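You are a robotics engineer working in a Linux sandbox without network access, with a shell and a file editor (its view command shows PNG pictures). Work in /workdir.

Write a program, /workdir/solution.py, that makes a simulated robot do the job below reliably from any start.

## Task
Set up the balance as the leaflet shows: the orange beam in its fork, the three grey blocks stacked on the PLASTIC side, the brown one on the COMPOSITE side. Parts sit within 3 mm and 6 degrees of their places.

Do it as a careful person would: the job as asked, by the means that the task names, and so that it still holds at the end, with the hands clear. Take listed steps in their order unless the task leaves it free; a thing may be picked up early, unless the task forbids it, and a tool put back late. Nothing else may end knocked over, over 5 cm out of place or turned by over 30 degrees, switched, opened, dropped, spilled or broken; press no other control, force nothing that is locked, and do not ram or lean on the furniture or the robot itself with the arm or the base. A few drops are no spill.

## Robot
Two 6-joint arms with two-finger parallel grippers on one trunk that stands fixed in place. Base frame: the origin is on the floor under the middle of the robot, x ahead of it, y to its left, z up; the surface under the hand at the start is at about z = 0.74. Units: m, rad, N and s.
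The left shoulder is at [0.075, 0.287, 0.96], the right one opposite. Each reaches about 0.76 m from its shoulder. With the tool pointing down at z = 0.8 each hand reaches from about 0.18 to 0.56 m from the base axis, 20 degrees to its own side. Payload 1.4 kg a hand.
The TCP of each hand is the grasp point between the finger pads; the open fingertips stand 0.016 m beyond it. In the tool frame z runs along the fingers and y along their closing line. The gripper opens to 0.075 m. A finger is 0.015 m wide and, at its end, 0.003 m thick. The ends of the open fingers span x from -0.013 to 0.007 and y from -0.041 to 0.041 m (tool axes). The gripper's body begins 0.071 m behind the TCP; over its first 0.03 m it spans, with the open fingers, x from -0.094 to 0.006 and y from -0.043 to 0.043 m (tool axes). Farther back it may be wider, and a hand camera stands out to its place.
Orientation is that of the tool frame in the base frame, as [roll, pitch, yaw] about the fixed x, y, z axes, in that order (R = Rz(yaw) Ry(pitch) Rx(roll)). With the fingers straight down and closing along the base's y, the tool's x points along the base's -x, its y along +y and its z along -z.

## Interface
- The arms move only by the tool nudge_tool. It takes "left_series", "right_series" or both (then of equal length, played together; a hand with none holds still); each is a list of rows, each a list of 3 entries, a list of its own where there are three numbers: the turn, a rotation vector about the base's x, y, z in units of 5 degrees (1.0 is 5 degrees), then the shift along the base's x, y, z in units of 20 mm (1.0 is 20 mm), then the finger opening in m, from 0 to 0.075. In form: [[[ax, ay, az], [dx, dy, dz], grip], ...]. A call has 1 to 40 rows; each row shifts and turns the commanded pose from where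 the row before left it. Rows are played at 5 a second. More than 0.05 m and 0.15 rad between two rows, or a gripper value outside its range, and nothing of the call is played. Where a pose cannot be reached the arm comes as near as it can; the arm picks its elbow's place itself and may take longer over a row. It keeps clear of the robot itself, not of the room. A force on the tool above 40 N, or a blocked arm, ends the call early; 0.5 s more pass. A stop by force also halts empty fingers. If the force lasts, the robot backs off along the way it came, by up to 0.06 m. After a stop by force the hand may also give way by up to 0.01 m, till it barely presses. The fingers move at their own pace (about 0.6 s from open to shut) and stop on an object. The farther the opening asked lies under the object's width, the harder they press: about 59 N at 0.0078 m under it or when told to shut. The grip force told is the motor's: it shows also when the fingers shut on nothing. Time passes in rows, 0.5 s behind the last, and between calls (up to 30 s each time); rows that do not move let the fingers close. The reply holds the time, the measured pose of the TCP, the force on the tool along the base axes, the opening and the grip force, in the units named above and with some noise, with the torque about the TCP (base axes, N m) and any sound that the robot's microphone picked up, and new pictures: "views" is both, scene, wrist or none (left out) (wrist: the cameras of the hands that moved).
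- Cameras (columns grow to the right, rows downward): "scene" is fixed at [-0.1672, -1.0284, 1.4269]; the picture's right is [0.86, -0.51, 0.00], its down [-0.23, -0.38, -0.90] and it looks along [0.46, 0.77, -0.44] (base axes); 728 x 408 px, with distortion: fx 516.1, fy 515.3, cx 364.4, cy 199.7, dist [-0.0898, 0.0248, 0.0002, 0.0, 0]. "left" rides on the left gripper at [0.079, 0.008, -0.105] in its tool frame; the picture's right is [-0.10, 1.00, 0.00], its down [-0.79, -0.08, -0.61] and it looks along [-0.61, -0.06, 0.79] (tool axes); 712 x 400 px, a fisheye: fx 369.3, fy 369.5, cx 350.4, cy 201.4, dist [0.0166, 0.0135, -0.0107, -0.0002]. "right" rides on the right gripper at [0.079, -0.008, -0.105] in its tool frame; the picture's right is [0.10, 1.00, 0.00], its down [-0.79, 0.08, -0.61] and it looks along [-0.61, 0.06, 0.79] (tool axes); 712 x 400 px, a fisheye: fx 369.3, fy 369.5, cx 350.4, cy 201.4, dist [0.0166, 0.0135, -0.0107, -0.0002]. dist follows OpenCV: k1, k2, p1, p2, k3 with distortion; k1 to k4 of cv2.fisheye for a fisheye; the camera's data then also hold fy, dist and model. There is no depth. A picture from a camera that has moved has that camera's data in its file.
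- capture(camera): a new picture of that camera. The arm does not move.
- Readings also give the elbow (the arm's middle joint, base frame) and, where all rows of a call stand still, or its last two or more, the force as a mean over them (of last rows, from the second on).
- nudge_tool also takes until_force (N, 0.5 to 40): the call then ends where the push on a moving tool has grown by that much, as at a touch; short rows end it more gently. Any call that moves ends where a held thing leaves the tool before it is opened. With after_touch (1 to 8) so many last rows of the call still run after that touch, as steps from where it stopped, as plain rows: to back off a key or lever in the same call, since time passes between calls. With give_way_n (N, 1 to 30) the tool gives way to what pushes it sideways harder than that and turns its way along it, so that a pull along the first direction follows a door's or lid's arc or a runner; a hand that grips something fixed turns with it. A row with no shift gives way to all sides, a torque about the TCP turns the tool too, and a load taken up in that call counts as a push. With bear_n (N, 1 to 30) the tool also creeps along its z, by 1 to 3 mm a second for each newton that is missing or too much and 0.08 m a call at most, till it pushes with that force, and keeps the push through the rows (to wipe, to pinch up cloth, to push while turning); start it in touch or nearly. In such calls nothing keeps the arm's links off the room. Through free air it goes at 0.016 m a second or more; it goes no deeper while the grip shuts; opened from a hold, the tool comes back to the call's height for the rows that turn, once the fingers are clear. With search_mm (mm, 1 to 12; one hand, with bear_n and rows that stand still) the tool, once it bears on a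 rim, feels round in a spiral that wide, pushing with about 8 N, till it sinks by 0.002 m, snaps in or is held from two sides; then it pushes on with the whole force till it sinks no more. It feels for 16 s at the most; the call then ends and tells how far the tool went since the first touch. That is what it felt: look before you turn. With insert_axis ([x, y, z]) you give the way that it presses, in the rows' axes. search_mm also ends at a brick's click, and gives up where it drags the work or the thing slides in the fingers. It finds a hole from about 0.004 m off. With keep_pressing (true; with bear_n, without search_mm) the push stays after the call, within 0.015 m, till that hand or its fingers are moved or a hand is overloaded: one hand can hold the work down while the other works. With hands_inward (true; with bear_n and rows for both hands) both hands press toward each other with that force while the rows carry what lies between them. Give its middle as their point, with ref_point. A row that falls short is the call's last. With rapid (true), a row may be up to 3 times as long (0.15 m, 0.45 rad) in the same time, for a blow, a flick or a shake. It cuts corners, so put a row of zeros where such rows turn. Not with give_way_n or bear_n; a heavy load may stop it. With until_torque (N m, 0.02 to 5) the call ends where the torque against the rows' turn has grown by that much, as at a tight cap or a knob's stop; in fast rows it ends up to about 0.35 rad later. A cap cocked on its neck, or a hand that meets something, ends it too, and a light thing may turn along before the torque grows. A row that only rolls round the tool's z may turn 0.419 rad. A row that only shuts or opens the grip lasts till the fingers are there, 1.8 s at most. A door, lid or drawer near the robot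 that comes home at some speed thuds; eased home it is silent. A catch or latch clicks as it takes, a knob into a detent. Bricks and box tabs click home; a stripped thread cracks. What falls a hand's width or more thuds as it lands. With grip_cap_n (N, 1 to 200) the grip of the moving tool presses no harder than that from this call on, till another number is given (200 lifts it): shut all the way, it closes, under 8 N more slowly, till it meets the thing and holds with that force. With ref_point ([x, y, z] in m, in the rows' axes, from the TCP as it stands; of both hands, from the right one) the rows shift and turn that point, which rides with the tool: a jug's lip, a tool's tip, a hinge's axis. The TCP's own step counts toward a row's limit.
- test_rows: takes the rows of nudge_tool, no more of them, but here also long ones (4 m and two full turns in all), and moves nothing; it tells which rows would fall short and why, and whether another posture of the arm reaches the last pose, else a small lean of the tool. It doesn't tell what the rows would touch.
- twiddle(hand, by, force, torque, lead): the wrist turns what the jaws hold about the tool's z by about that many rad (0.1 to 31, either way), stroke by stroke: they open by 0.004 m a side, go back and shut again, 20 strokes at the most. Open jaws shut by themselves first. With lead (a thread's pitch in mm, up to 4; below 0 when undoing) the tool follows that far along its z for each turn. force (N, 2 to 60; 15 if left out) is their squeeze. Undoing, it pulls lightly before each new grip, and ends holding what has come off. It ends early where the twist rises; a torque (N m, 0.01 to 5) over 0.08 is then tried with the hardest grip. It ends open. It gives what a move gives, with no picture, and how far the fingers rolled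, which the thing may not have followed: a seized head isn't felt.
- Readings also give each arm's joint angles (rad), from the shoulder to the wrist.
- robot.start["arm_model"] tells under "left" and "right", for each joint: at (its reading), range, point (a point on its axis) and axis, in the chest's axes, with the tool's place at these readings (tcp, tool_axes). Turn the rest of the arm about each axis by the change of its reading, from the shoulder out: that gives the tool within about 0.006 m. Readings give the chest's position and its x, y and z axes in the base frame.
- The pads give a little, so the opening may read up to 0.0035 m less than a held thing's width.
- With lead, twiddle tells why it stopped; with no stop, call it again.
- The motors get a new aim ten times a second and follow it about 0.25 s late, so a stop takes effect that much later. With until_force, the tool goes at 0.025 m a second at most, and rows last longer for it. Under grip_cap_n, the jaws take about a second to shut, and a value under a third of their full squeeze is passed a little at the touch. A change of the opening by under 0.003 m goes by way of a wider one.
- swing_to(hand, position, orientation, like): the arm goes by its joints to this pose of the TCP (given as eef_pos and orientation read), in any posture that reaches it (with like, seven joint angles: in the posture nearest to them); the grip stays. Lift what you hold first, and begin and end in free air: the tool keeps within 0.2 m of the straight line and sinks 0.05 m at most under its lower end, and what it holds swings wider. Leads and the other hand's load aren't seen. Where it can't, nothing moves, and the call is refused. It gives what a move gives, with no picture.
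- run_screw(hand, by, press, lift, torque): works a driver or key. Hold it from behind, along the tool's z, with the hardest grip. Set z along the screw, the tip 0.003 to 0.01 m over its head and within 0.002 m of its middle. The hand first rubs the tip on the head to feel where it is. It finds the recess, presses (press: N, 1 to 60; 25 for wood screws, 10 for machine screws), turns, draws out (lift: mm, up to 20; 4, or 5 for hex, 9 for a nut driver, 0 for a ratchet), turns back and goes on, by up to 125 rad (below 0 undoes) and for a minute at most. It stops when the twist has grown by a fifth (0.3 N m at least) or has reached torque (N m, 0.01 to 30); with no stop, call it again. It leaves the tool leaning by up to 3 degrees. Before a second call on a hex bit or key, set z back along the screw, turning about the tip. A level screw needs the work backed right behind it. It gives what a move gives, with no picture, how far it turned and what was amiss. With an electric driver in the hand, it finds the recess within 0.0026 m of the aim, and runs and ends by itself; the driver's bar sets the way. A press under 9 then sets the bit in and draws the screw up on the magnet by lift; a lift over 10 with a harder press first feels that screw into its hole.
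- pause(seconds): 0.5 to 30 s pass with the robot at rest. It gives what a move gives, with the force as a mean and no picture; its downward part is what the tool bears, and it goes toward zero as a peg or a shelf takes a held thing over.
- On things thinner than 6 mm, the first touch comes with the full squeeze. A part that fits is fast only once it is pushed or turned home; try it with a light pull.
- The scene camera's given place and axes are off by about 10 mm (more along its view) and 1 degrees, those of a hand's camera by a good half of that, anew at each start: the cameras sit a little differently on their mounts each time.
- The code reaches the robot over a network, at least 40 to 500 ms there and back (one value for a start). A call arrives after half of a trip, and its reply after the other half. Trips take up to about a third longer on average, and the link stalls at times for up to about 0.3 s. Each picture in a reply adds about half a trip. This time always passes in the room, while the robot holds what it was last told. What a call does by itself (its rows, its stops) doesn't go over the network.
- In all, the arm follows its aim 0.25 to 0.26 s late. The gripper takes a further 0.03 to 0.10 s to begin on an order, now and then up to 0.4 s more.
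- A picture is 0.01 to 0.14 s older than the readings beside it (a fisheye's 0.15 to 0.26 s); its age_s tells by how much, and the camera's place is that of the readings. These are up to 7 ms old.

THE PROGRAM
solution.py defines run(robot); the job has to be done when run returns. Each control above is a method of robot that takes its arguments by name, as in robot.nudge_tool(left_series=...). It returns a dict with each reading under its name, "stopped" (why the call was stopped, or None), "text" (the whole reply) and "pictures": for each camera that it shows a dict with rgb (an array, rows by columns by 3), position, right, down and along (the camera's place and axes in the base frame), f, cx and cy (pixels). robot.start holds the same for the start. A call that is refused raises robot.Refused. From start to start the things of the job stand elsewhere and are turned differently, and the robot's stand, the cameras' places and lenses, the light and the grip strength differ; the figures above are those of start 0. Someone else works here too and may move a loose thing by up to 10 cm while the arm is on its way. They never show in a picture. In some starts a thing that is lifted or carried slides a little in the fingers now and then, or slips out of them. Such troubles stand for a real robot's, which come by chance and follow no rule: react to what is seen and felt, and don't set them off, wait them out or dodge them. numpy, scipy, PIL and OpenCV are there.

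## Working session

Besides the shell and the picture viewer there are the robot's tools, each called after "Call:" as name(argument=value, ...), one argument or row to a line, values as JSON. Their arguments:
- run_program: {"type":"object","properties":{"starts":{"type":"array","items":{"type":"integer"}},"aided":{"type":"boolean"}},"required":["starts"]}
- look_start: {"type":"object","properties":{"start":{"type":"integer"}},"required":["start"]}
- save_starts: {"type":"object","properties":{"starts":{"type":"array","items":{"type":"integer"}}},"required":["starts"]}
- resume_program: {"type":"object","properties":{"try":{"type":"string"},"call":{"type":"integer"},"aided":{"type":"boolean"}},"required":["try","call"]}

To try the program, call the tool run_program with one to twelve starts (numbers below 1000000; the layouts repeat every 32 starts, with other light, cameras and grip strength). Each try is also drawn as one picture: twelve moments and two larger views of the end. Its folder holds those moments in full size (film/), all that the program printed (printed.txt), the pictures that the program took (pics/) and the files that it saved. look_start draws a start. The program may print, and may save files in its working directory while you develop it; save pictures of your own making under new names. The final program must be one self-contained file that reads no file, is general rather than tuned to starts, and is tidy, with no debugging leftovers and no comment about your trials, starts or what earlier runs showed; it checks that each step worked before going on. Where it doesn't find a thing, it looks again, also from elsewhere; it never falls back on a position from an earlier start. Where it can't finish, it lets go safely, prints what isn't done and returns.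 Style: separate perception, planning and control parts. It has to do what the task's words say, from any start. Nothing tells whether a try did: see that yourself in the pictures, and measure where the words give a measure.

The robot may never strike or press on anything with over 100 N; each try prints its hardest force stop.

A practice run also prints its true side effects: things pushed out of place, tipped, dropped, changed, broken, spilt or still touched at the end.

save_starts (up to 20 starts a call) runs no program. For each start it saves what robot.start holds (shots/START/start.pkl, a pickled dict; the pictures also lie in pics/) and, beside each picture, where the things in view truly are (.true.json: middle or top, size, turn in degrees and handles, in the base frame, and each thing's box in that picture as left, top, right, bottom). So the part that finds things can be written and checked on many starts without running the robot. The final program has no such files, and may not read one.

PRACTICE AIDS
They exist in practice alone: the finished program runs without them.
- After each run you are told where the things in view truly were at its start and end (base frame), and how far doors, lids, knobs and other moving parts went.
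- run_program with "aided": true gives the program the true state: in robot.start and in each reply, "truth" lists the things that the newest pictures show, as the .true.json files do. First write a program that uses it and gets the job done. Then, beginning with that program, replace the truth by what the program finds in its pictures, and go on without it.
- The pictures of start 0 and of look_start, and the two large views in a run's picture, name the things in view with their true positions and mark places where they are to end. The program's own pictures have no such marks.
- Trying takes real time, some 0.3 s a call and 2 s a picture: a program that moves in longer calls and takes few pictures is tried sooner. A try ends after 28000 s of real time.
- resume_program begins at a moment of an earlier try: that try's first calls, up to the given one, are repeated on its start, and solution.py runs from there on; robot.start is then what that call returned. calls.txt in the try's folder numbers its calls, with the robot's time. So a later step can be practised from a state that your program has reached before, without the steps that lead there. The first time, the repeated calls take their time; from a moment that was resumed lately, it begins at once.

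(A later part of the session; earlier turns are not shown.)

```bash
cd /workdir && ls && wc -l src/* && cat build.sh && cat src/a_*.py src/b_*.py
```

```text
__pycache__
bak
build.sh
dev
pics
runs
shots
solution.py
src
start0
tab.py
  214 src/a_geometry.py
   63 src/b_shapes.py
  169 src/c_camera.py
  111 src/d_search.py
  125 src/e_arm.py
  191 src/f_scene.py
  207 src/g_plan.py
  133 src/h_hand.py
  179 src/i_job.py
 1392 total
#!/bin/bash
cd /workdir; cat src/*.py > solution.py
if [ "$1" != final ]; then cat dev/hook.py >> solution.py; fi
for f in "${@:2}"; do cat $f >> solution.py; done
python -m py_compile solution.py && wc -l solution.py
"""Sets up the balance: the beam in its fork, the brown block on the COMPOSITE tray, three grey ones on the PLASTIC tray."""
import collections
import functools
import itertools

import cv2
import numpy as np
from scipy.linalg import block_diag
from scipy.spatial import ConvexHull
from scipy.spatial.transform import Rotation

# ======================================================================================================================
# Geometry. Poses are 4 x 4 matrices in metres; shapes are written down in millimetres.
# ======================================================================================================================

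MM = 1e-3
DEG = np.pi / 180


def turn(vector):
    return cv2.Rodrigues(np.asarray(vector, float))[0]


def turn_vector(matrix):
    return Rotation.from_matrix(matrix[:3, :3]).as_rotvec()


def pose(position=(0, 0, 0), rotation=None):
    result = np.eye(4)
    result[:3, 3] = position
    if rotation is not None:
        result[:3, :3] = rotation
    return result


def raised(p, height):
    return shifted(p, (0, 0, height))


def flat_pose(x, y, z, yaw):
    return pose((x, y, z), turn((0, 0, yaw)))


def inverse(p):
    return pose(-p[:3, :3].T @ p[:3, 3], p[:3, :3].T)


def apply(p, points):
    """The points (rows) moved by one pose, or by each of many."""
    return points @ np.swapaxes(p[..., :3, :3], -1, -2) + p[..., None, :3, 3]


def shifted(p, offset):
    return pose(p[:3, 3] + offset, p[:3, :3])


def stepped(p, step):
    """The pose shifted and turned along its own axes."""
    return p @ pose(step[:3], turn(step[3:]))


def twist_between(start, end):
    """The inverse of stepped."""
    change = inverse(start) @ end
    return np.r_[change[:3, 3], turn_vector(change)]


def blend(start, end, share):
    return stepped(start, share * twist_between(start, end))


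def yaw_of(p):
    return np.arctan2(p[1, 0], p[0, 0])


def distance(a, b):
    return np.linalg.norm(a[:3, 3] - b[:3, 3])


def unit(vectors):
    return vectors / (np.linalg.norm(vectors, axis=-1, keepdims=True) + 1e-12)


def wrapped(angles):
    return (angles + np.pi) % (2 * np.pi) - np.pi


def tool_pose(position, heading=0.0, lean=0.0):
    """The fingers point down, then lean toward the heading; the camera trails behind them."""
    return pose(position, turn((0, 0, heading)) @ turn((0, -lean, 0)) @ np.diag([-1.0, 1.0, -1.0]))


def carried_over(covariance, frame):
    """A pose's covariance as it is for another frame that rides along with it."""
    slopes = np.array([twist_between(frame, stepped(np.eye(4), 1e-5 * step) @ frame) for step in np.eye(6)]).T / 1e-5
    return slopes @ covariance @ slopes.T


def twist(shift_mm, turn_deg=0):
    return np.r_[np.broadcast_to(shift_mm, 3) * MM, np.broadcast_to(turn_deg, 3) * DEG]


def spread(shift_mm, turn_deg):
    """The covariance of a pose, from its standard deviations along and about its own axes."""
    return np.diag(twist(shift_mm, turn_deg) ** 2)


class Solid:
    """A convex solid between two polygons. `look` tells how its edges show in a picture, None if they are not used."""

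    def __init__(self, lower, upper, look, rounding=0.0):
        n = len(lower)
        self.look, self.rounding = look, rounding * MM
        self.corners = np.vstack([lower, upper]) * MM
        faces = [[i, (i + 1) % n, (i + 1) % n + n, i + n] for i in range(n)] + [list(range(n)), list(range(n, 2 * n))]
        normals, offsets = [], []
        for face in faces:
            ring = self.corners[face]
            normal = unit(np.cross(ring, np.roll(ring, 1, 0)).sum(0))
            normal *= np.sign(normal @ (ring.mean(0) - self.corners.mean(0)))
            normals.append(normal)
            offsets.append(normal @ ring.mean(0))
        self.normals, self.offsets = np.array(normals), np.array(offsets)
        self.edges = [edge for i in range(n) for j in [(i + 1) % n]
                      for edge in ((i, j, i, n), (i + n, j + n, i, n + 1), (j, j + n, i, j))]

    def gap(self, points):
        """How far the points lie outside (below zero: inside)."""
        return (points @ self.normals.T - self.offsets).max(1)

    def hides(self, eye, points, margin):
        """Whether the solid, grown by the margin, cuts the lines from the eye to the points."""
        rate = (points - eye) @ self.normals.T
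        share = (self.offsets + margin - self.normals @ eye) / np.where(rate == 0, 1e-12, rate)
        return np.where(rate < 0, share, 0).max(1) < np.minimum(np.where(rate < 0, 1, share).min(1), 1)


def prism(polygon, axis, low, high, look=None, rounding=0.0):
    return Solid(*(np.insert(np.array(polygon, float), axis, level, 1) for level in (low, high)), look, rounding)


def rectangle(xs, ys):
    return [(xs[0], ys[0]), (xs[1], ys[0]), (xs[1], ys[1]), (xs[0], ys[1])]


def box(xs, ys, zs, look=None, rounding=0.0):
    return prism(rectangle(xs, ys), 2, *zs, look, rounding)


def circle(x, y, radius):
    return [(x + radius * np.cos(a), y + radius * np.sin(a)) for a in np.arange(10) * np.pi / 5]


class Shape:
    """Solids, with points spaced along the outer edges of their union."""

    def __init__(self, solids, spacing=2.5):
        self.solids = solids
        rows = []
        for solid in solids:
            for i, j, a, b in solid.edges:
                span = solid.corners[j] - solid.corners[i]
                count = max(1, int(np.linalg.norm(span) / MM / spacing))
                rows += [(solid.corners[i] + span * (k + 0.5) / count, unit(span), solid.normals[a], solid.normals[b],
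                          solid.look or "", solid.rounding) for k in range(count)]
        points, along, face_a, face_b, look, rounding = (np.array(column) for column in zip(*rows))
        outer = np.all([self.gap(points + 0.1 * MM * way) > 0
                        for way in (face_a + face_b, face_a - face_b, face_b - face_a)], 0)
        self.points, self.along, self.face_a, self.face_b, self.look, self.rounding = (
            column[outer] for column in (points, along, face_a, face_b, look, rounding))
        self.corners = np.vstack([solid.corners for solid in solids])
        self.low, self.high = self.corners.min(0), self.corners.max(0)
        self.probes = np.vstack([self.corners, self.points[::3]])

    def on_table(self, x, y, yaw):
        return flat_pose(x, y, TABLE - self.low[2], yaw)

    def gap(self, points):
        return np.min([solid.gap(points) for solid in self.solids], 0)

    def clearance(self, other, poses, enough=0.03):
        """The least gap to another shape over its poses in this shape's frame, counted up to `enough`."""
        least = enough
        for fixed, moved, frames in ((self, other, poses), (other, self, np.linalg.inv(poses))):
            points = apply(frames, moved.probes).reshape(-1, 3)
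            near = ((points > fixed.low - enough) & (points < fixed.high + enough)).all(1)
            least = fixed.gap(points[near]).min(initial=least)
        return least

    def hides(self, eye, points, margin, look=None):
        hidden = np.zeros(len(points), bool)
        for solid in self.solids:
            if look in (None, solid.look):
                hidden |= solid.hides(eye, points, margin)
        return hidden


class Body:
    """A shape at a pose that is given in its parent's frame, or with no parent in the room's."""

    def __init__(self, shape, local, parent=None, name=""):
        self.shape, self.local, self.parent, self.name = shape, local, parent, name
        self.lost = False  # a picture has shown that it is no longer there

    @property
    def pose(self):
        return self.parent.pose @ self.local if self.parent else self.local

    @property
    def lineage(self):
        return [self] + (self.parent.lineage if self.parent else [])

    def attach(self, parent):
        self.local, self.parent = inverse(parent.pose) @ self.pose if parent else self.pose, parent


# ======================================================================================================================
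# The shapes of the parts and of a hand
# ======================================================================================================================

TABLE = 0.74                          # height of the table top
BLOCK_SIZE = np.array([90, 45, 20])
TRAY_ARM = 125                        # from the beam's pin to the middle of a tray
TRAY_FLOOR, TRAY_RIM = -69.0, -62.3   # heights from the pin's axis
SEAT_HEIGHT = 98.2                    # of the seated pin's axis over the table
FULL_TILT = 4.4                       # degrees, of the beam when a tray rests on its bumper
FULL_OPENING = 75 * MM


def block_shape():
    return Shape([box(*np.outer(BLOCK_SIZE, (-0.5, 0.5)), "plain", 1.3)])


def beam_shape():
    """x runs along the beam and y along its pin; the origin is the middle of the pin."""
    solids = [box((-86.4, 86.4), (-4.7, 4.7), (-11, 10.1), "orange"), prism(circle(0, 0, 4), 1, -21, 21)]
    for end in (1, -1):
        solids += [box((end * 75, end * 86.4), (-4.6, 4.6), (-69.2, -11), "orange"),
                   box((end * 74.7, end * 98.6), (-12, 12), (-72, -69.2), "orange"),
                   box((end * 98.6, end * 151.5), (-48.9, 48.9), (-72, TRAY_RIM), "orange")]
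    return Shape(solids)


def stand_shape():
    """x runs from PLASTIC to COMPOSITE and the labels lie at -y; the origin is on the table under the fork."""
    solids = [box((-160, 160), (-54.5, 54.5), (3.4, 10.6), "dark"), box((-160, 160), (-54.5, 54.5), (0, 3.5))]
    for side in (1, -1):
        solids += [prism([(-26.1, 10.6), (26.1, 10.6), (14, 94.2), (-14, 94.2)], 1, side * 8.1, side * 16, "plain"),
                   prism(circle(side * 125.6, 0, 8.2), 2, 10.6, 16.5, "dark"),
                   box((side * 32.6, side * 96.1), (-51.1, -34.5), (10.75, 11), "white")]
        solids += [prism([(way * x, z) for x, z in ((4.75, 94.2), (14, 94.2), (13.8, 112), (9.7, 112), (4.75, 102.7))],
                         1, side * 8.1, side * 16, "plain") for way in (1, -1)]
    return Shape(solids)


def leaflet_shape():
    """A card that leans back toward +y; the origin is the middle of its lower edge."""
    return Shape([prism([(0, 0), (153, 264.5), (154, 264), (1, 0)], 0, -210, 210, "page")], spacing=8)


@functools.lru_cache(16)
def hand_shape(opening_mm):
    """The gripper in its tool frame, with the fingers so far apart."""
    sections = [(16, -3.5, 5.5, 0, 3), (-9.75, -28.6, 4.9, 0.7, 7.9), (-35, -55.1, 5.1, 3.3, 18.2), (-52, -65, 5.6, 0, 24.6)]
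    solids = [box((-85, 6), (-43, 43), (-90, -69))]
    for side in (1, -1):
        rings = [[(x, side * (opening_mm / 2 + y), z) for x, y in rectangle((front, back), (inner, outer))]
                 for z, front, back, inner, outer in sections]
        solids += [Solid(lower, upper, "dark") for lower, upper in zip(rings, rings[1:])]
        solids.append(box((-94, 7), (side * opening_mm / 2, side * (opening_mm / 2 + 25)), (-69, -52)))
    return Shape(solids)


FINGERTIP = np.array([5.5, 0, 16]) * MM  # the corner that is lowest when the tool leans
WRIST = Shape([box((-86, -2), (-42, 42), (-280, -90)), box((-2, 72), (-20, 20), (-135, -100)),
               box((72, 118), (-30, 30), (-140, -90))], spacing=5)  # with the camera and its bracket
BLOCK, BEAM, STAND, LEAFLET = block_shape(), beam_shape(), stand_shape(), leaflet_shape()
```

```bash
cd /workdir && cat src/c_*.py
```

```text
# ======================================================================================================================
# Perception: fitting the known shapes to the edges in a hand camera's picture
# ======================================================================================================================

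NEUTRAL = 160  # the level to which the table's colour is brought in all three channels


class View:
    """A fisheye picture with its lens model, taken by a camera that is a Body fixed to a hand."""

    def __init__(self, picture, camera):
        self.camera = camera
        self.focal = np.array([picture["f"], picture["fy"]])
        self.centre = np.array([picture["cx"], picture["cy"]])
        self.lens = np.array(picture["dist"])
        self.rgb = cv2.GaussianBlur(picture["rgb"].astype(np.float32), (0, 0), 0.7)
        self.size = np.array(self.rgb.shape[1::-1])
        sample = self.rgb[::4, ::4].reshape(-1, 3) + 1
        bright = sample[sample[:, 1] >= 0.6 * np.percentile(sample[:, 1], 90)]
        blueness = bright[:, 2] / bright[:, 0]
        self.rgb *= NEUTRAL / np.median(bright[blueness >= np.percentile(blueness, 60)], 0)
        spots = np.random.default_rng(0).uniform(0, self.size, (500, 2))
        grain = self.rises(spots, np.tile((1.0, 0.0), (500, 1)), np.full(500, "plain"), 2)[1]
        self.faintest = max(0.7, 3.5 * np.percentile(grain, 35))

    def project(self, points):
        """The pixels of points in the camera's frame."""
        radius = np.hypot(points[..., 0], points[..., 1]) + 1e-12
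        angle = np.arctan2(radius, points[..., 2])
        square = np.minimum(angle ** 2, 2.0)
        bent = angle * (1 + square * np.polyval(self.lens[::-1], square))
        return points[..., :2] * (bent / radius)[..., None] * self.focal + self.centre

    def frame_of(self, body):
        return inverse(self.camera.pose) @ body.pose

    def contains(self, pixels, border=4):
        return ((pixels > border) & (pixels < self.size - 1 - border)).all(-1)

    def colours(self, pixels):
        pixels = pixels.astype(np.float32)
        return cv2.remap(self.rgb, pixels[..., 0], pixels[..., 1], cv2.INTER_LINEAR, borderMode=cv2.BORDER_REPLICATE)

    def rises(self, pixels, normals, looks, reach):
        """Offsets (px) along each outward normal, and how much the picture there looks like such an edge."""
        offsets = np.arange(-reach - 1, reach + 1.01, 0.5)
        line = pixels[:, None] + offsets[None, :, None] * normals[:, None]
        profile = np.mean([self.colours(line + k * normals[:, None, ::-1] * (-1, 1)) for k in (-3, -1.5, 0, 1.5, 3)], 0)
        red, green, blue = np.moveaxis(profile, 2, 0)
        channels = np.array([profile.mean(2), red - blue, (red - green) / (red + green + 20)])
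        shade, warmth, orange = (channels[..., 3:] - channels[..., :-3]) / 1.5
        rise = np.hypot(shade, 1.5 * warmth)
        by_look = {"orange": rise * (orange < -0.008), "dark": shade, "white": -shade, "page": warmth - shade}
        return (offsets[3:] + offsets[:-3]) / 2, np.select([looks[:, None] == look for look in by_look], list(by_look.values()), rise)

    def edges(self, pixels, normals, looks, reach):
        """The offsets (px) of the strongest edges along each normal, and how much each counts."""
        offsets, rise = self.rises(pixels, normals, looks, reach)
        middle = rise[:, 1:-1]
        peaks = middle * ((middle > rise[:, :-2]) & (middle >= rise[:, 2:]) & (middle > self.faintest))
        best = np.argsort(-peaks, 1)[:, :2 + reach // 5]
        before, top, after = (np.take_along_axis(rise, best + k, 1) for k in range(3))
        found = offsets[best + 1] + 0.25 * np.clip((before - after) / np.minimum(before - 2 * top + after, -1e-6), -1, 1)
        return found, np.sqrt(np.clip(np.take_along_axis(peaks, best, 1) / 8, 0, 1))

    def unhidden(self, body, points, bodies):
        """Which of these points on the body lie in the picture with nothing before them."""
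        shown = self.contains(self.project(apply(self.frame_of(body), points)))
        for other in bodies:
            if other is not body and shown.any():
                margin = 1.0 * MM if self.camera.parent in other.lineage else -0.2 * MM
                shown[shown] = ~other.shape.hides(inverse(self.frame_of(other))[:3, 3],
                                                  apply(inverse(other.pose) @ body.pose, points[shown]), margin)
        return shown


def visible_edges(view, body, bodies):
    """The body's edge points that the picture should show, with their looks, pixels and outward directions."""
    shape, at = body.shape, view.frame_of(body)
    eye = inverse(at)[:3, 3]
    sight = unit(eye - shape.points)
    facing = np.array([(sight * shape.face_a).sum(1), (sight * shape.face_b).sum(1)])
    outline = facing.min(0) < 0
    crease = (facing.min(0) > 0.12) & (shape.look == "plain")
    index = np.flatnonzero((shape.look != "") & (facing.max(0) > 0) & (outline | crease)
                           & (np.abs((sight * shape.along).sum(1)) < 0.97))
    index = index[view.unhidden(body, shape.points[index], bodies)]
    index = index[~shape.hides(eye, shape.points[index], -0.1 * MM)]
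    points = shape.points[index]
    outward = unit(np.cross(shape.along[index], sight[index]))
    diagonal = (shape.face_a + shape.face_b)[index]
    outward *= np.sign((outward * diagonal).sum(1))[:, None]
    against_itself = shape.hides(eye, eye + 3 * (points + 1.0 * MM * outward - eye), 0, look="orange")
    points = points + shape.rounding[index, None] * (np.where(outline[index, None], outward, unit(diagonal)) - diagonal)
    index, points, outward = index[~against_itself], points[~against_itself], outward[~against_itself]
    pixels = view.project(apply(at, points))
    tangent = unit(view.project(apply(at, points + 0.1 * MM * shape.along[index])) - pixels)
    normal = tangent[:, ::-1] * (-1, 1)
    normal *= np.sign((normal * (view.project(apply(at, points + 0.1 * MM * outward)) - pixels)).sum(1))[:, None]
    return points, shape.look[index], pixels, normal


class Fit:
    """Moves the bodies that have a prior (a local pose and its covariance) till the targets' edges lie on the picture's.

    With `guesses`, it first tries that many random draws from the priors and goes on from the best.
    seen: how many edge points of each target are in view; match: the share of them that lie on an edge of the picture.
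    """

    SEARCH, REFINE = (24, (6, 6, 4, 4, 2.5, 2.5, 1.5, 1.5, 1, 1)), (4, (1.5, 1, 0.7, 0.7))  # reach and tolerances (px)

    def __init__(self, view, targets, bodies, priors, guesses=0):
        self.view, self.targets, self.bodies, self.priors = view, targets, bodies, priors
        self.slots = {body: slice(6 * k, 6 * k + 6) for k, body in enumerate(priors)}
        self.stiffness = block_diag(*[np.linalg.inv(covariance) for _, covariance in priors.values()])
        if guesses:
            self._round(*self.SEARCH, guesses)
        for _ in range(2):
            self._round(*self.REFINE, 0)
        self.poses = {body: body.local for body in priors}

    def _linearised(self, body, reach):
        """For each edge point: its shift (px) by each free pose, its size (px per m), and the edges found near it."""
        view = self.view
        points, looks, pixels, normals = visible_edges(view, body, self.bodies)
        placed = apply(view.frame_of(body), points)
        pull = np.stack([((view.project(placed + 1e-5 * axis) - pixels) * normals).sum(1) / 1e-5 for axis in np.eye(3)], 1)
        slopes = np.zeros((len(points), len(self.stiffness)))
        for node, slot in self.slots.items():
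            frame = view.frame_of(node)
            own = pull @ frame[:3, :3]
            sign = (node in body.lineage) - (node in view.camera.lineage)
            slopes[:, slot] = sign * np.c_[own, np.cross(apply(inverse(frame), placed), own)]
        edges = view.edges(pixels, normals, looks, reach) if len(points) else np.zeros((2, 0, 2 + reach // 5))
        return slopes, np.linalg.norm(pull, axis=1), *edges

    def _round(self, reach, tolerances, guesses):
        parts = [self._linearised(body, reach) for body in self.targets]
        slopes, size, found, weights = (np.concatenate(column) for column in zip(*parts))
        squares = np.einsum("ni,nj->nij", slopes, slopes).reshape(len(slopes), self.stiffness.size)
        strayed = np.concatenate([twist_between(mean, body.local) for body, (mean, _) in self.priors.items()])
        draws = np.random.default_rng(0).multivariate_normal(-strayed, np.linalg.inv(self.stiffness), guesses)
        steps = np.vstack([0 * strayed, draws])
        finest = np.where(np.arange(len(steps)) % 2, 9, 2)[:, None]
        for tolerance in tolerances:
            scale = np.hypot(np.minimum(tolerance, finest), 0.15 * MM * size)
            miss = np.float32(found - (steps @ slopes.T)[..., None])
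            near = np.float32(weights) * np.exp(np.float32(-0.5 / scale ** 2)[..., None] * miss ** 2)
            trust = 1 / (near.sum(2) + 0.3) / scale ** 2
            hessian = self.stiffness + ((trust * near.sum(2)) @ squares).reshape(-1, *self.stiffness.shape)
            gradient = (trust * (near * miss).sum(2)) @ slopes - (steps + strayed) @ self.stiffness
            steps = steps + np.linalg.solve(hessian, gradient[..., None])[..., 0]
        merits = np.sqrt(near.max(2)).sum(1) - np.einsum("ki,ij,kj->k", steps + strayed, self.stiffness, steps + strayed)
        best = merits.argmax()
        for body, slot in self.slots.items():
            body.local = stepped(body.local, steps[best, slot])
        self.covariance = {body: np.linalg.inv(hessian[best])[slot, slot] for body, slot in self.slots.items()}
        hits = ((weights > 0) & (np.abs(miss[best]) < 0.8 + 0.3 * MM * size[:, None])).any(1)
        self.seen = {body: len(part[0]) for body, part in zip(self.targets, parts)}
        self.match = {body: part.sum() / max(len(part), 1)
                      for body, part in zip(self.targets, np.split(hits, np.cumsum(list(self.seen.values()))))}
        self.merit = hits.sum() - 0.4 * len(hits)


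def set_poses(poses):
    for body, local in poses.items():
        body.local = local
```

```bash
cd /workdir && cat src/d_*.py src/e_*.py
```

```text
# ======================================================================================================================
# Perception: searching a picture for things that lie on the table
# ======================================================================================================================

def patch(xs, ys):
    """Points (m) that fill a rectangle or a line given in mm."""
    xs, ys = (np.linspace(a, b, int(abs(b - a)) + 1) for a, b in (xs, ys))
    return np.stack(np.meshgrid(xs, ys), -1).reshape(-1, 2) * MM


def mirrored(*patches):
    return np.vstack([points * (x, y) for points in patches for x in (1, -1) for y in (1, -1)])


# What each thing shows when seen from above: (cue, height over the table in mm, points, weight).
MARKS = {
    BLOCK: [("edge along x", 20, mirrored(patch((0, 40), (22.5, 22.5))), 0.5),
            ("edge along y", 20, mirrored(patch((45, 45), (0, 18))), 0.5),
            ("edge", 20, mirrored(patch((0, 36), (0, 14))), -0.7)],
    BEAM: [("orange", 8, mirrored(patch((102, 148), (0, 45))), 0.7),
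           ("orange", 76, mirrored(patch((0, 80), (0, 4))), 0.3),
           ("orange", 8, mirrored(patch((160, 170), (0, 60)), patch((100, 160), (58, 68))), -0.4)],
    STAND: [("navy", 10, mirrored(patch((0, 155), (0, 50))), 1.0),
            ("navy", 10, mirrored(patch((0, 190), (65, 85)), patch((170, 190), (0, 65))), -0.7)],
    LEAFLET: [("edge along x", 0, patch((-205, 205), (0, 0)), 0.4)]
    + [("edge along y", height, np.vstack([patch((x, x), (0.58 * height - 5, 0.58 * height + 5)) for x in (-210, 210)]), 0.15)
       for height in (15, 45, 75, 105)],
}


class TopView:
    """The picture as it would lie on level planes over the table, without what the known bodies hide."""

    CELL = 2.5 * MM
    XS, YS = np.arange(0.15, 0.98, CELL), np.arange(-0.8, 0.85, CELL)

    def __init__(self, view, bodies):
        self.view = view
        self.free = np.ones(view.rgb.shape[:2], np.float32)
        for body in bodies:
            for solid in body.shape.solids:
                dense = np.vstack([np.linspace(solid.corners[i], solid.corners[j], 6) for i, j, _, _ in solid.edges])
                placed = apply(view.frame_of(body), dense)
                if (placed[:, 2] > 0).any():
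                    hull = cv2.convexHull(view.project(placed[placed[:, 2] > 0]).astype(np.int32))
                    cv2.fillConvexPoly(self.free, hull, 0)
        self.free = cv2.erode(self.free, np.ones((7, 7)))
        self.layer = functools.cache(self._layer)

    def _layer(self, height):
        grid = np.stack(np.meshgrid(self.XS, self.YS, [TABLE + height * MM], indexing="ij"), -1)[:, :, 0]
        pixels = self.view.project(apply(inverse(self.view.camera.pose), grid)).astype(np.float32)
        valid = cv2.erode(cv2.remap(self.free, pixels, None, cv2.INTER_NEAREST), np.ones((3, 3)))
        rgb = self.view.colours(pixels) + 5
        shade = np.log(rgb.mean(2))
        return rgb, valid, [cv2.Sobel(shade, -1, 1 - axis, axis, scale=1 / 8) for axis in (1, 0)]

    def bare_table(self):
        """The points of the table's plane that show its colour."""
        rgb, valid, _ = self.layer(0)
        shade = np.log(rgb / NEUTRAL)
        i, j = np.nonzero((valid > 0) & (np.abs(shade).max(2) < 0.35) & (np.ptp(shade, axis=2) < 0.13))
        return np.c_[self.XS[i], self.YS[j], np.full(len(i), TABLE)]

    def cue(self, name, height, yaw):
        rgb, valid, (slope_x, slope_y) = self.layer(height)
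        red, green, blue = np.moveaxis(rgb, 2, 0)
        if name == "orange":
            return valid * np.clip(((red - green) / (red + green) - 0.2) / 0.1, -0.3, 1)
        if name == "navy":
            return valid * np.clip(np.minimum(blue / red - 1.1, 0.6 - green / NEUTRAL) / 0.12, -0.3, 1)
        if name == "edge":
            return valid * np.clip(np.hypot(slope_x, slope_y) / 0.03 - 0.3, 0, 1)
        across = yaw + (np.pi / 2 if name == "edge along x" else 0)
        slope = np.abs(slope_x * np.float32(np.cos(across)) + slope_y * np.float32(np.sin(across)))
        return valid * cv2.dilate(np.clip((slope - 0.5 * np.hypot(slope_x, slope_y)) / 0.012, 0, 1), np.ones((2, 2)))

    def candidates(self, shape, yaws, count, least=0.35):
        """The poses on the table at which the shape's marks fit best."""
        scores = []
        for yaw in yaws:
            score = 0
            for name, height, points, weight in MARKS[shape]:
                cells = np.round(points @ turn((0, 0, yaw))[:2, :2].T / self.CELL).astype(int)
                half = np.abs(cells).max()
                kernel = np.zeros((2 * half + 1, 2 * half + 1), np.float32)
                np.add.at(kernel, tuple((cells + half).T), weight / len(points))
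                score = score + cv2.filter2D(self.cue(name, height, yaw), -1, kernel, borderType=cv2.BORDER_CONSTANT)
            scores.append(score)
        best, found = np.max(scores, 0), []
        while len(found) < count and best.max() > least:
            i, j = np.unravel_index(best.argmax(), best.shape)
            found.append(shape.on_table(self.XS[i], self.YS[j], yaws[np.argmax([score[i, j] for score in scores])]))
            cv2.circle(best, (int(j), int(i)), 6, -1, -1)
        return found


def block_colour(view, block, bodies):
    """"grey" or "brown" by the block's upper face, None where that is not plainly one of them."""
    points = np.insert(mirrored(patch((0, 36), (0, 15)))[::23], 2, block.shape.high[2], 1)
    points = points[view.unhidden(block, points, bodies)]
    if len(points) < 20:
        return None
    colours = view.colours(view.project(apply(view.frame_of(block), points))[None])[0]
    red, green, blue = np.median(colours, 0)
    if np.percentile(np.abs(colours[:, 1] - green), 90) > 0.12 * green or green < 0.25 * NEUTRAL:
        return None
    warmth = (red - blue) / (red + blue)
    return "grey" if abs(warmth) < 0.1 else "brown" if 0.17 < warmth < 0.45 else None


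# ======================================================================================================================
# Kinematics: where the joints put the tool, and where it truly is
# ======================================================================================================================

JOINTS = [0, 1, 3, 4, 5, 6]  # the entries of a reading that belong to real joints


class Arm:
    """The kinematics of one arm. Its methods take many postures or poses at once."""

    def __init__(self, start, side):
        model = start["arm_model"][side]
        chest = pose(start["chest position"], np.array(start["chest axes"]).T)
        self.rest, self.range = np.array(model["at"])[JOINTS], np.array(model["range"])[JOINTS]
        self.points = apply(chest, np.array(model["point"])[JOINTS])
        self.axes = unit(np.array(model["axis"])[JOINTS] @ chest[:3, :3].T)
        self.tool = chest @ pose(model["tcp"], Rotation.from_matrix(np.array(model["tool_axes"]).T).as_matrix())
        wrist = self.points[5] + self.axes[5] * (self.axes[5] @ (self.points[4] - self.points[5]))
        self.wrist = apply(inverse(self.tool), wrist)[0]
        links = np.diff([*self.points[:4], wrist], axis=0)
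        self.links = np.linalg.norm(np.cross(links, self.axes[1]), axis=1)
        self.links[0] = np.hypot(*links[0, :2])
        self.rest_angles = self._angles(self.tool[None])[0]
        nudged = self._angles(self.chain(self.rest + 0.01 * np.eye(6))[0])
        self.angles_per_joint = np.round(wrapped(nudged - self.rest_angles) / 0.01)

    def chain(self, joints):
        """The tool's poses, and the points and axes of the joints."""
        frames = np.tile(np.eye(4), (len(joints), 1, 1))
        points, axes = [], []
        for point, axis, angle in zip(self.points, self.axes, (joints - self.rest).T):
            points.append(frames[:, :3, :3] @ point + frames[:, :3, 3])
            axes.append(frames[:, :3, :3] @ axis)
            step = np.tile(np.eye(4), (len(joints), 1, 1))
            step[:, :3, :3] = Rotation.from_rotvec(np.outer(angle, axis)).as_matrix()
            step[:, :3, 3] = point - step[:, :3, :3] @ point
            frames = frames @ step
        return frames @ self.tool, np.stack(points, 1), np.stack(axes, 1)

    def _angles(self, tools):
        """The arm's heading, the angles of its three links in their plane, and the tool's swing and roll."""
        wrist = tools[:, :3, :3] @ self.wrist + tools[:, :3, 3] - (*self.points[0, :2], self.points[1, 2])
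        outward = unit(wrist * (1, 1, 0))
        across = np.cross((0, 0, 1), outward)
        fingers = tools[:, :3, 2]
        last = np.angle((fingers * outward).sum(1) + 1j * fingers[:, 2])
        shoulder, upper, fore, short = self.links
        span = (wrist * outward).sum(1) - shoulder + 1j * wrist[:, 2] - short * np.exp(1j * last)
        cosine = (upper ** 2 + np.abs(span) ** 2 - fore ** 2) / (2 * upper * np.abs(span))
        first = np.angle(span) + np.arccos(np.clip(cosine, -1, 1))
        second = np.angle(span - upper * np.exp(1j * first))
        swing = np.arcsin(np.clip((fingers * across).sum(1), -1, 1))
        roll = np.arctan2((tools[:, :3, 0] * across).sum(1), (tools[:, :3, 1] * across).sum(1))
        return np.c_[np.arctan2(outward[:, 1], outward[:, 0]), first, second - first, last - second, swing, roll]

    def solve(self, tools):
        """The joints for the poses; where one is too far away, the arm is stretched toward it."""
        return self.rest + wrapped(self._angles(np.asarray(tools)) - self.rest_angles) @ np.linalg.inv(self.angles_per_joint)

    def room(self, joints):
        """How far (rad) each posture is from a joint's limit or a straight elbow; below zero it is out of reach."""
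        bend = -(self.rest_angles + (joints - self.rest) @ self.angles_per_joint)[:, 2]
        return np.c_[joints - self.range[:, 0], self.range[:, 1] - joints, bend - 0.35].min(1)

    def load(self, joints):
        """The torque (N m) that the arm's own weight puts on each joint."""
        tools, points, axes = self.chain(joints)
        weights = ((1, points[:, 1:3].mean(1), 13), (2, points[:, 2:4].mean(1), 10), (3, points[:, 4], 4),
                   (5, apply(tools, np.array([[-0.04, 0, -0.1]]))[:, 0], 7))
        return sum((np.cross(centres[:, None] - points, (0, 0, -newtons)) * axes).sum(2) * (np.arange(6) <= last_joint)
                   for last_joint, centres, newtons in weights)


class Calibration:
    """What the pictures have taught about the difference between an arm's reading and its tool's true pose."""

    # The likely sizes of the errors: joint offsets, the joints' give under load, the tool's mounting, the arm's place.
    SIZES = np.r_[np.array([3, 2, 2, 2, 2, 2]) * DEG, 0, 0.003, 0.003, 0.01, 0.01, 0.01, twist(3, 1.5), 0.02, 0.02]
    UNEXPLAINED = spread(1.5, 0.35)

    def __init__(self, arm):
        self.arm = arm
        self.errors, self.covariance = np.zeros(len(self.SIZES)), np.diag(self.SIZES ** 2)
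        self.remainder = np.zeros(6)  # what the errors left unexplained in the last picture
        self.begun = False

    def _strayed(self, reading, errors):
        joints = self.arm.solve([reading])
        tools = self.arm.chain(joints + errors[:, :6] + errors[:, 6:12] * self.arm.load(joints))[0]
        return [shifted(stepped(tool, error[12:18]), (*error[18:], 0)) for tool, error in zip(tools, errors)]

    def tool(self, reading):
        return stepped(self._strayed(reading, self.errors[None])[0], self.remainder)

    def joints(self, tools):
        """The joint readings at which the tool truly has these poses."""
        mounting = stepped(stepped(np.eye(4), self.errors[12:18]), self.remainder)
        joints = self.arm.solve(pose((*-self.errors[18:], 0)) @ np.asarray(tools) @ inverse(mounting))
        return joints - self.errors[:6] - self.errors[6:12] * self.arm.load(joints)

    def readings(self, tools):
        return self.arm.chain(self.joints(tools))[0]

    def room(self, tools):
        return self.arm.room(self.joints(tools))

    def _linearised(self, reading):
        tool, *nudged = self._strayed(reading, self.errors + 1e-5 * np.eye(len(self.errors) + 1, len(self.errors), -1))
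        slopes = np.array([twist_between(tool, other) for other in nudged]).T / 1e-5
        return tool, slopes, slopes @ self.covariance @ slopes.T + self.UNEXPLAINED

    def prior(self, reading):
        tool, _, covariance = self._linearised(reading)
        return tool, covariance

    def learn(self, reading, seen, seen_covariance):
        """Takes in the tool's pose as a fit that began with the prior has found it."""
        tool, slopes, covariance = self._linearised(reading)
        gain = self.covariance @ slopes.T @ np.linalg.inv(covariance)
        self.errors = self.errors + gain @ twist_between(tool, seen)
        self.covariance = self.covariance - gain @ (covariance - seen_covariance) @ gain.T
        self.remainder = twist_between(self._strayed(reading, self.errors[None])[0], seen)
        self.begun = True
```

```bash
cd /workdir && cat src/f_*.py
```

```text
# ======================================================================================================================
# Perception: the state of the job, kept up to date from picture to picture
# ======================================================================================================================

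SHAPES = {"stand": STAND, "leaflet": LEAFLET, "beam": BEAM, "brown": BLOCK, "grey": BLOCK}
WANTED = {"stand": 1, "leaflet": 1, "beam": 1, "brown": 1, "grey": 3}
SURE, FAIR = 0.8, 0.6  # shares of matched edge points


def seat(tilt=0.0):
    """The beam's place in the stand's frame; a tilt (degrees) above zero lowers the COMPOSITE tray."""
    return stepped(np.eye(4), twist((0, 0, SEAT_HEIGHT), (0, tilt, 0)))


def tray_place(end, level=0):
    """A block's place in the beam's frame, on the tray at this end (1 or -1) with so many blocks under it."""
    return flat_pose(end * TRAY_ARM * MM, 0, (TRAY_FLOOR + BLOCK_SIZE[2] * (level + 0.5)) * MM, np.pi / 2)


def prior_of(thing, doubted=False):
    """Where the thing should be, given what bears it, and how far off it may well be; more so once it is doubted."""
    if thing.parent is None:
        return thing.shape.on_table(*thing.local[:2, 3], yaw_of(thing.local)), spread((6, 6, 0.1), (0.05, 0.05, 5))
    if thing.parent.shape is STAND:
        return seat(), spread((0.7, 2.5, 0.5), (0.5, 4, 1.9))
    if thing.parent.shape is BEAM:
        return thing.local, spread(4, 4) if doubted else spread(1.2, 1.2)
    return thing.local, carried_over(spread((5, 1, 5), (1.5, 6, 1.5)) if doubted else spread(0.7, 0.7), thing.local)


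def share_shown(view, thing, bodies):
    """The share of the thing that the picture should show, 0 if it is too far away to tell much."""
    if distance(view.camera.pose, thing.pose) > (0.6 if thing.shape is BLOCK else 0.85):
        return 0.0
    return view.unhidden(thing, thing.shape.points[::5], bodies).mean()


class Ground:
    """The rectangle of table that is known to be there: under the things found, and as far out as it was seen bare."""

    CELL, MIDDLE = 0.01, 150

    def __init__(self, frame):
        self.frame = frame
        self.bare = np.zeros((2 * self.MIDDLE, 2 * self.MIDDLE), bool)
        self.box = np.full((2, 2), self.MIDDLE)

    @property
    def bounds(self):
        """The low and the high corner, in the ground's frame."""
        return (self.box - self.MIDDLE) * self.CELL

    def _cells(self, points):
        return np.round(apply(inverse(self.frame), points)[:, :2] / self.CELL).astype(int) + self.MIDDLE

    def add_thing(self, thing):
        cells = np.vstack([self.box, self._cells(apply(thing.pose, thing.shape.corners))])
        self.box = np.array([cells.min(0), cells.max(0)])

    def add_bare(self, points):
        self.bare[tuple(self._cells(points).T)] = True
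        for axis, (end, way) in itertools.product((0, 1), enumerate((-1, 1))):
            strips = np.moveaxis(self.bare, axis, 0)[:, slice(*self.box[:, 1 - axis])].mean(1)
            while strips[self.box[end, axis] + way * np.arange(2, 7)].max() > 0.7:
                self.box[end, axis] += way

    def inset(self, points, widened_to=None):
        """How far the points lie inside the rectangle, which may be widened to reach one more point."""
        corners = self.bounds if widened_to is None else np.vstack([self.bounds, apply(inverse(self.frame), widened_to)[:, :2]])
        flat = apply(inverse(self.frame), points)[..., :2]
        return np.minimum(flat - corners.min(0), corners.max(0) - flat).min(-1)


class Scene:
    """The things found so far. Each one's parent is what bears it: the stand, the beam, a hand, or None for the table."""

    def __init__(self):
        self.things = []
        self.ground = None

    @property
    def present(self):
        return [thing for thing in self.things if not thing.lost]

    def named(self, name):
        return [thing for thing in self.present if thing.name == name]

    def one(self, name):
        return next(iter(self.named(name)), None)

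    def borne_by(self, parent):
        return [thing for thing in self.present if thing.parent is parent]

    def missing(self):
        return [name for name, count in WANTED.items() if len(self.named(name)) < count]

    def observe(self, hand, surveying=False):
        """Takes a picture with this hand's camera; returns the things that it confirms."""
        view = hand.picture()
        if not hand.calibration.begun and not self._find_stand(view, hand):
            return []
        seen = self._track(view, hand)
        stand = self.one("stand")
        if stand not in seen and share_shown(view, stand, self.present + [hand.tool]) > 0.6 and self._find_stand(view, hand):
            seen = self._track(view, hand)
        seen += self._discover(view, hand)
        if surveying:
            self.ground.add_bare(TopView(view, self.present + [hand.tool]).bare_table())
        return seen

    def _add(self, thing):
        """Takes in a thing that was found on the table, in place of a lost one of its kind."""
        lost = [other for other in self.things if other.lost and other.name == thing.name]
        if lost:
            self.things.remove(min(lost, key=lambda other: distance(other.pose, thing.pose)))
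        self.things.append(thing)
        self.ground = self.ground or Ground(thing.pose)
        self.ground.add_thing(thing)

    def _find_stand(self, view, hand):
        """Searches for the stand, by which the hands' true poses are told."""
        for place in TopView(view, [hand.tool]).candidates(STAND, np.arange(0, 180, 10) * DEG, 1, 0.15):
            found, known, unfitted, fits = Body(STAND, place, name="stand"), self.one("stand"), hand.tool.local, []
            for x, yaw in itertools.product((0, -25, 25), (0, 180)):
                found.local, hand.tool.local = stepped(place, twist((x, 0, 0), (0, 0, yaw))), unfitted
                priors = {hand.tool: hand.calibration.prior(hand.reading), found: (found.local, spread((12, 12, 0.1), (0.05, 0.05, 6)))}
                fits += [Fit(view, [found], [found, hand.tool], priors, 60) for _ in range(2)]
            fit = max(fits, key=lambda fit: fit.merit)
            set_poses(fit.poses)
            if fit.match[found] < SURE or fit.seen[found] < 350:
                hand.tool.local = unfitted
                return False
            if known is None:
                self._add(found)
            elif hand.calibration.begun and distance(known.pose, found.pose) > 0.02:
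                known.local = found.local
            else:
                hand.tool.local = known.pose @ inverse(found.pose) @ hand.tool.local
            return True
        return False

    def _track(self, view, hand):
        """Refits the things in view and the hand's pose, and marks the loose things that are plainly gone."""
        bodies = self.present + [hand.tool]
        before = {body: body.local for body in bodies}
        priors = {thing: prior_of(thing) for thing in self.present if thing.shape not in (STAND, LEAFLET)}
        priors[hand.tool] = hand.calibration.prior(hand.reading)
        targets = [thing for thing in self.present if thing.shape is not LEAFLET and share_shown(view, thing, bodies) > 0.15]

        def fit_together(guesses):
            free = {body: prior for body, prior in priors.items() if body in targets or body is hand.tool}
            return Fit(view, targets, bodies, free, guesses)

        matches = fit_together(100).match if targets else {}
        for thing in sorted(targets, key=lambda thing: len(thing.lineage)):
            if thing in priors and (matches[thing] < SURE or thing.parent is None):
                thing.local = before[thing]
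                priors[thing] = prior_of(thing, doubted=True)
                matches[thing] = Fit(view, [thing], bodies, {thing: priors[thing]}, 200).match[thing]
            if matches[thing] < FAIR:
                thing.local = before[thing]
                targets.remove(thing)
                thing.lost = thing in priors and thing.parent is None and share_shown(view, thing, bodies) > 0.6
        if all(hand.tool in thing.lineage for thing in targets):
            hand.tool.local = before[hand.tool]
            return targets
        covariance = fit_together(0).covariance[hand.tool]
        hand.calibration.learn(hand.reading, hand.tool.local, covariance)
        return targets

    def _discover(self, view, hand):
        """Searches the table for the things that are missing."""
        found = []
        for shape, yaws, count in ((LEAFLET, np.arange(-110, -69, 4), 6), (BEAM, np.arange(0, 180, 6), 2),
                                   (BLOCK, np.arange(0, 180, 6), 10)):
            names = [name for name in self.missing() if SHAPES[name] is shape]
            if not names:
                continue
            for place in TopView(view, self.present + [hand.tool]).candidates(shape, yaws * DEG, count):
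                thing = Body(shape, place)
                bodies = self.present + [hand.tool, thing]
                fit = Fit(view, [thing], bodies, {thing: prior_of(thing)}, 40)
                thing.name = block_colour(view, thing, bodies) if shape is BLOCK else names[0]
                if (fit.match[thing] > SURE and share_shown(view, thing, bodies) > 0.55 and thing.name in self.missing()
                        and all(other.shape.clearance(shape, inverse(other.pose) @ thing.pose) > -3 * MM
                                for other in self.present)):
                    self._add(thing)
                    found.append(thing)
        return found
```

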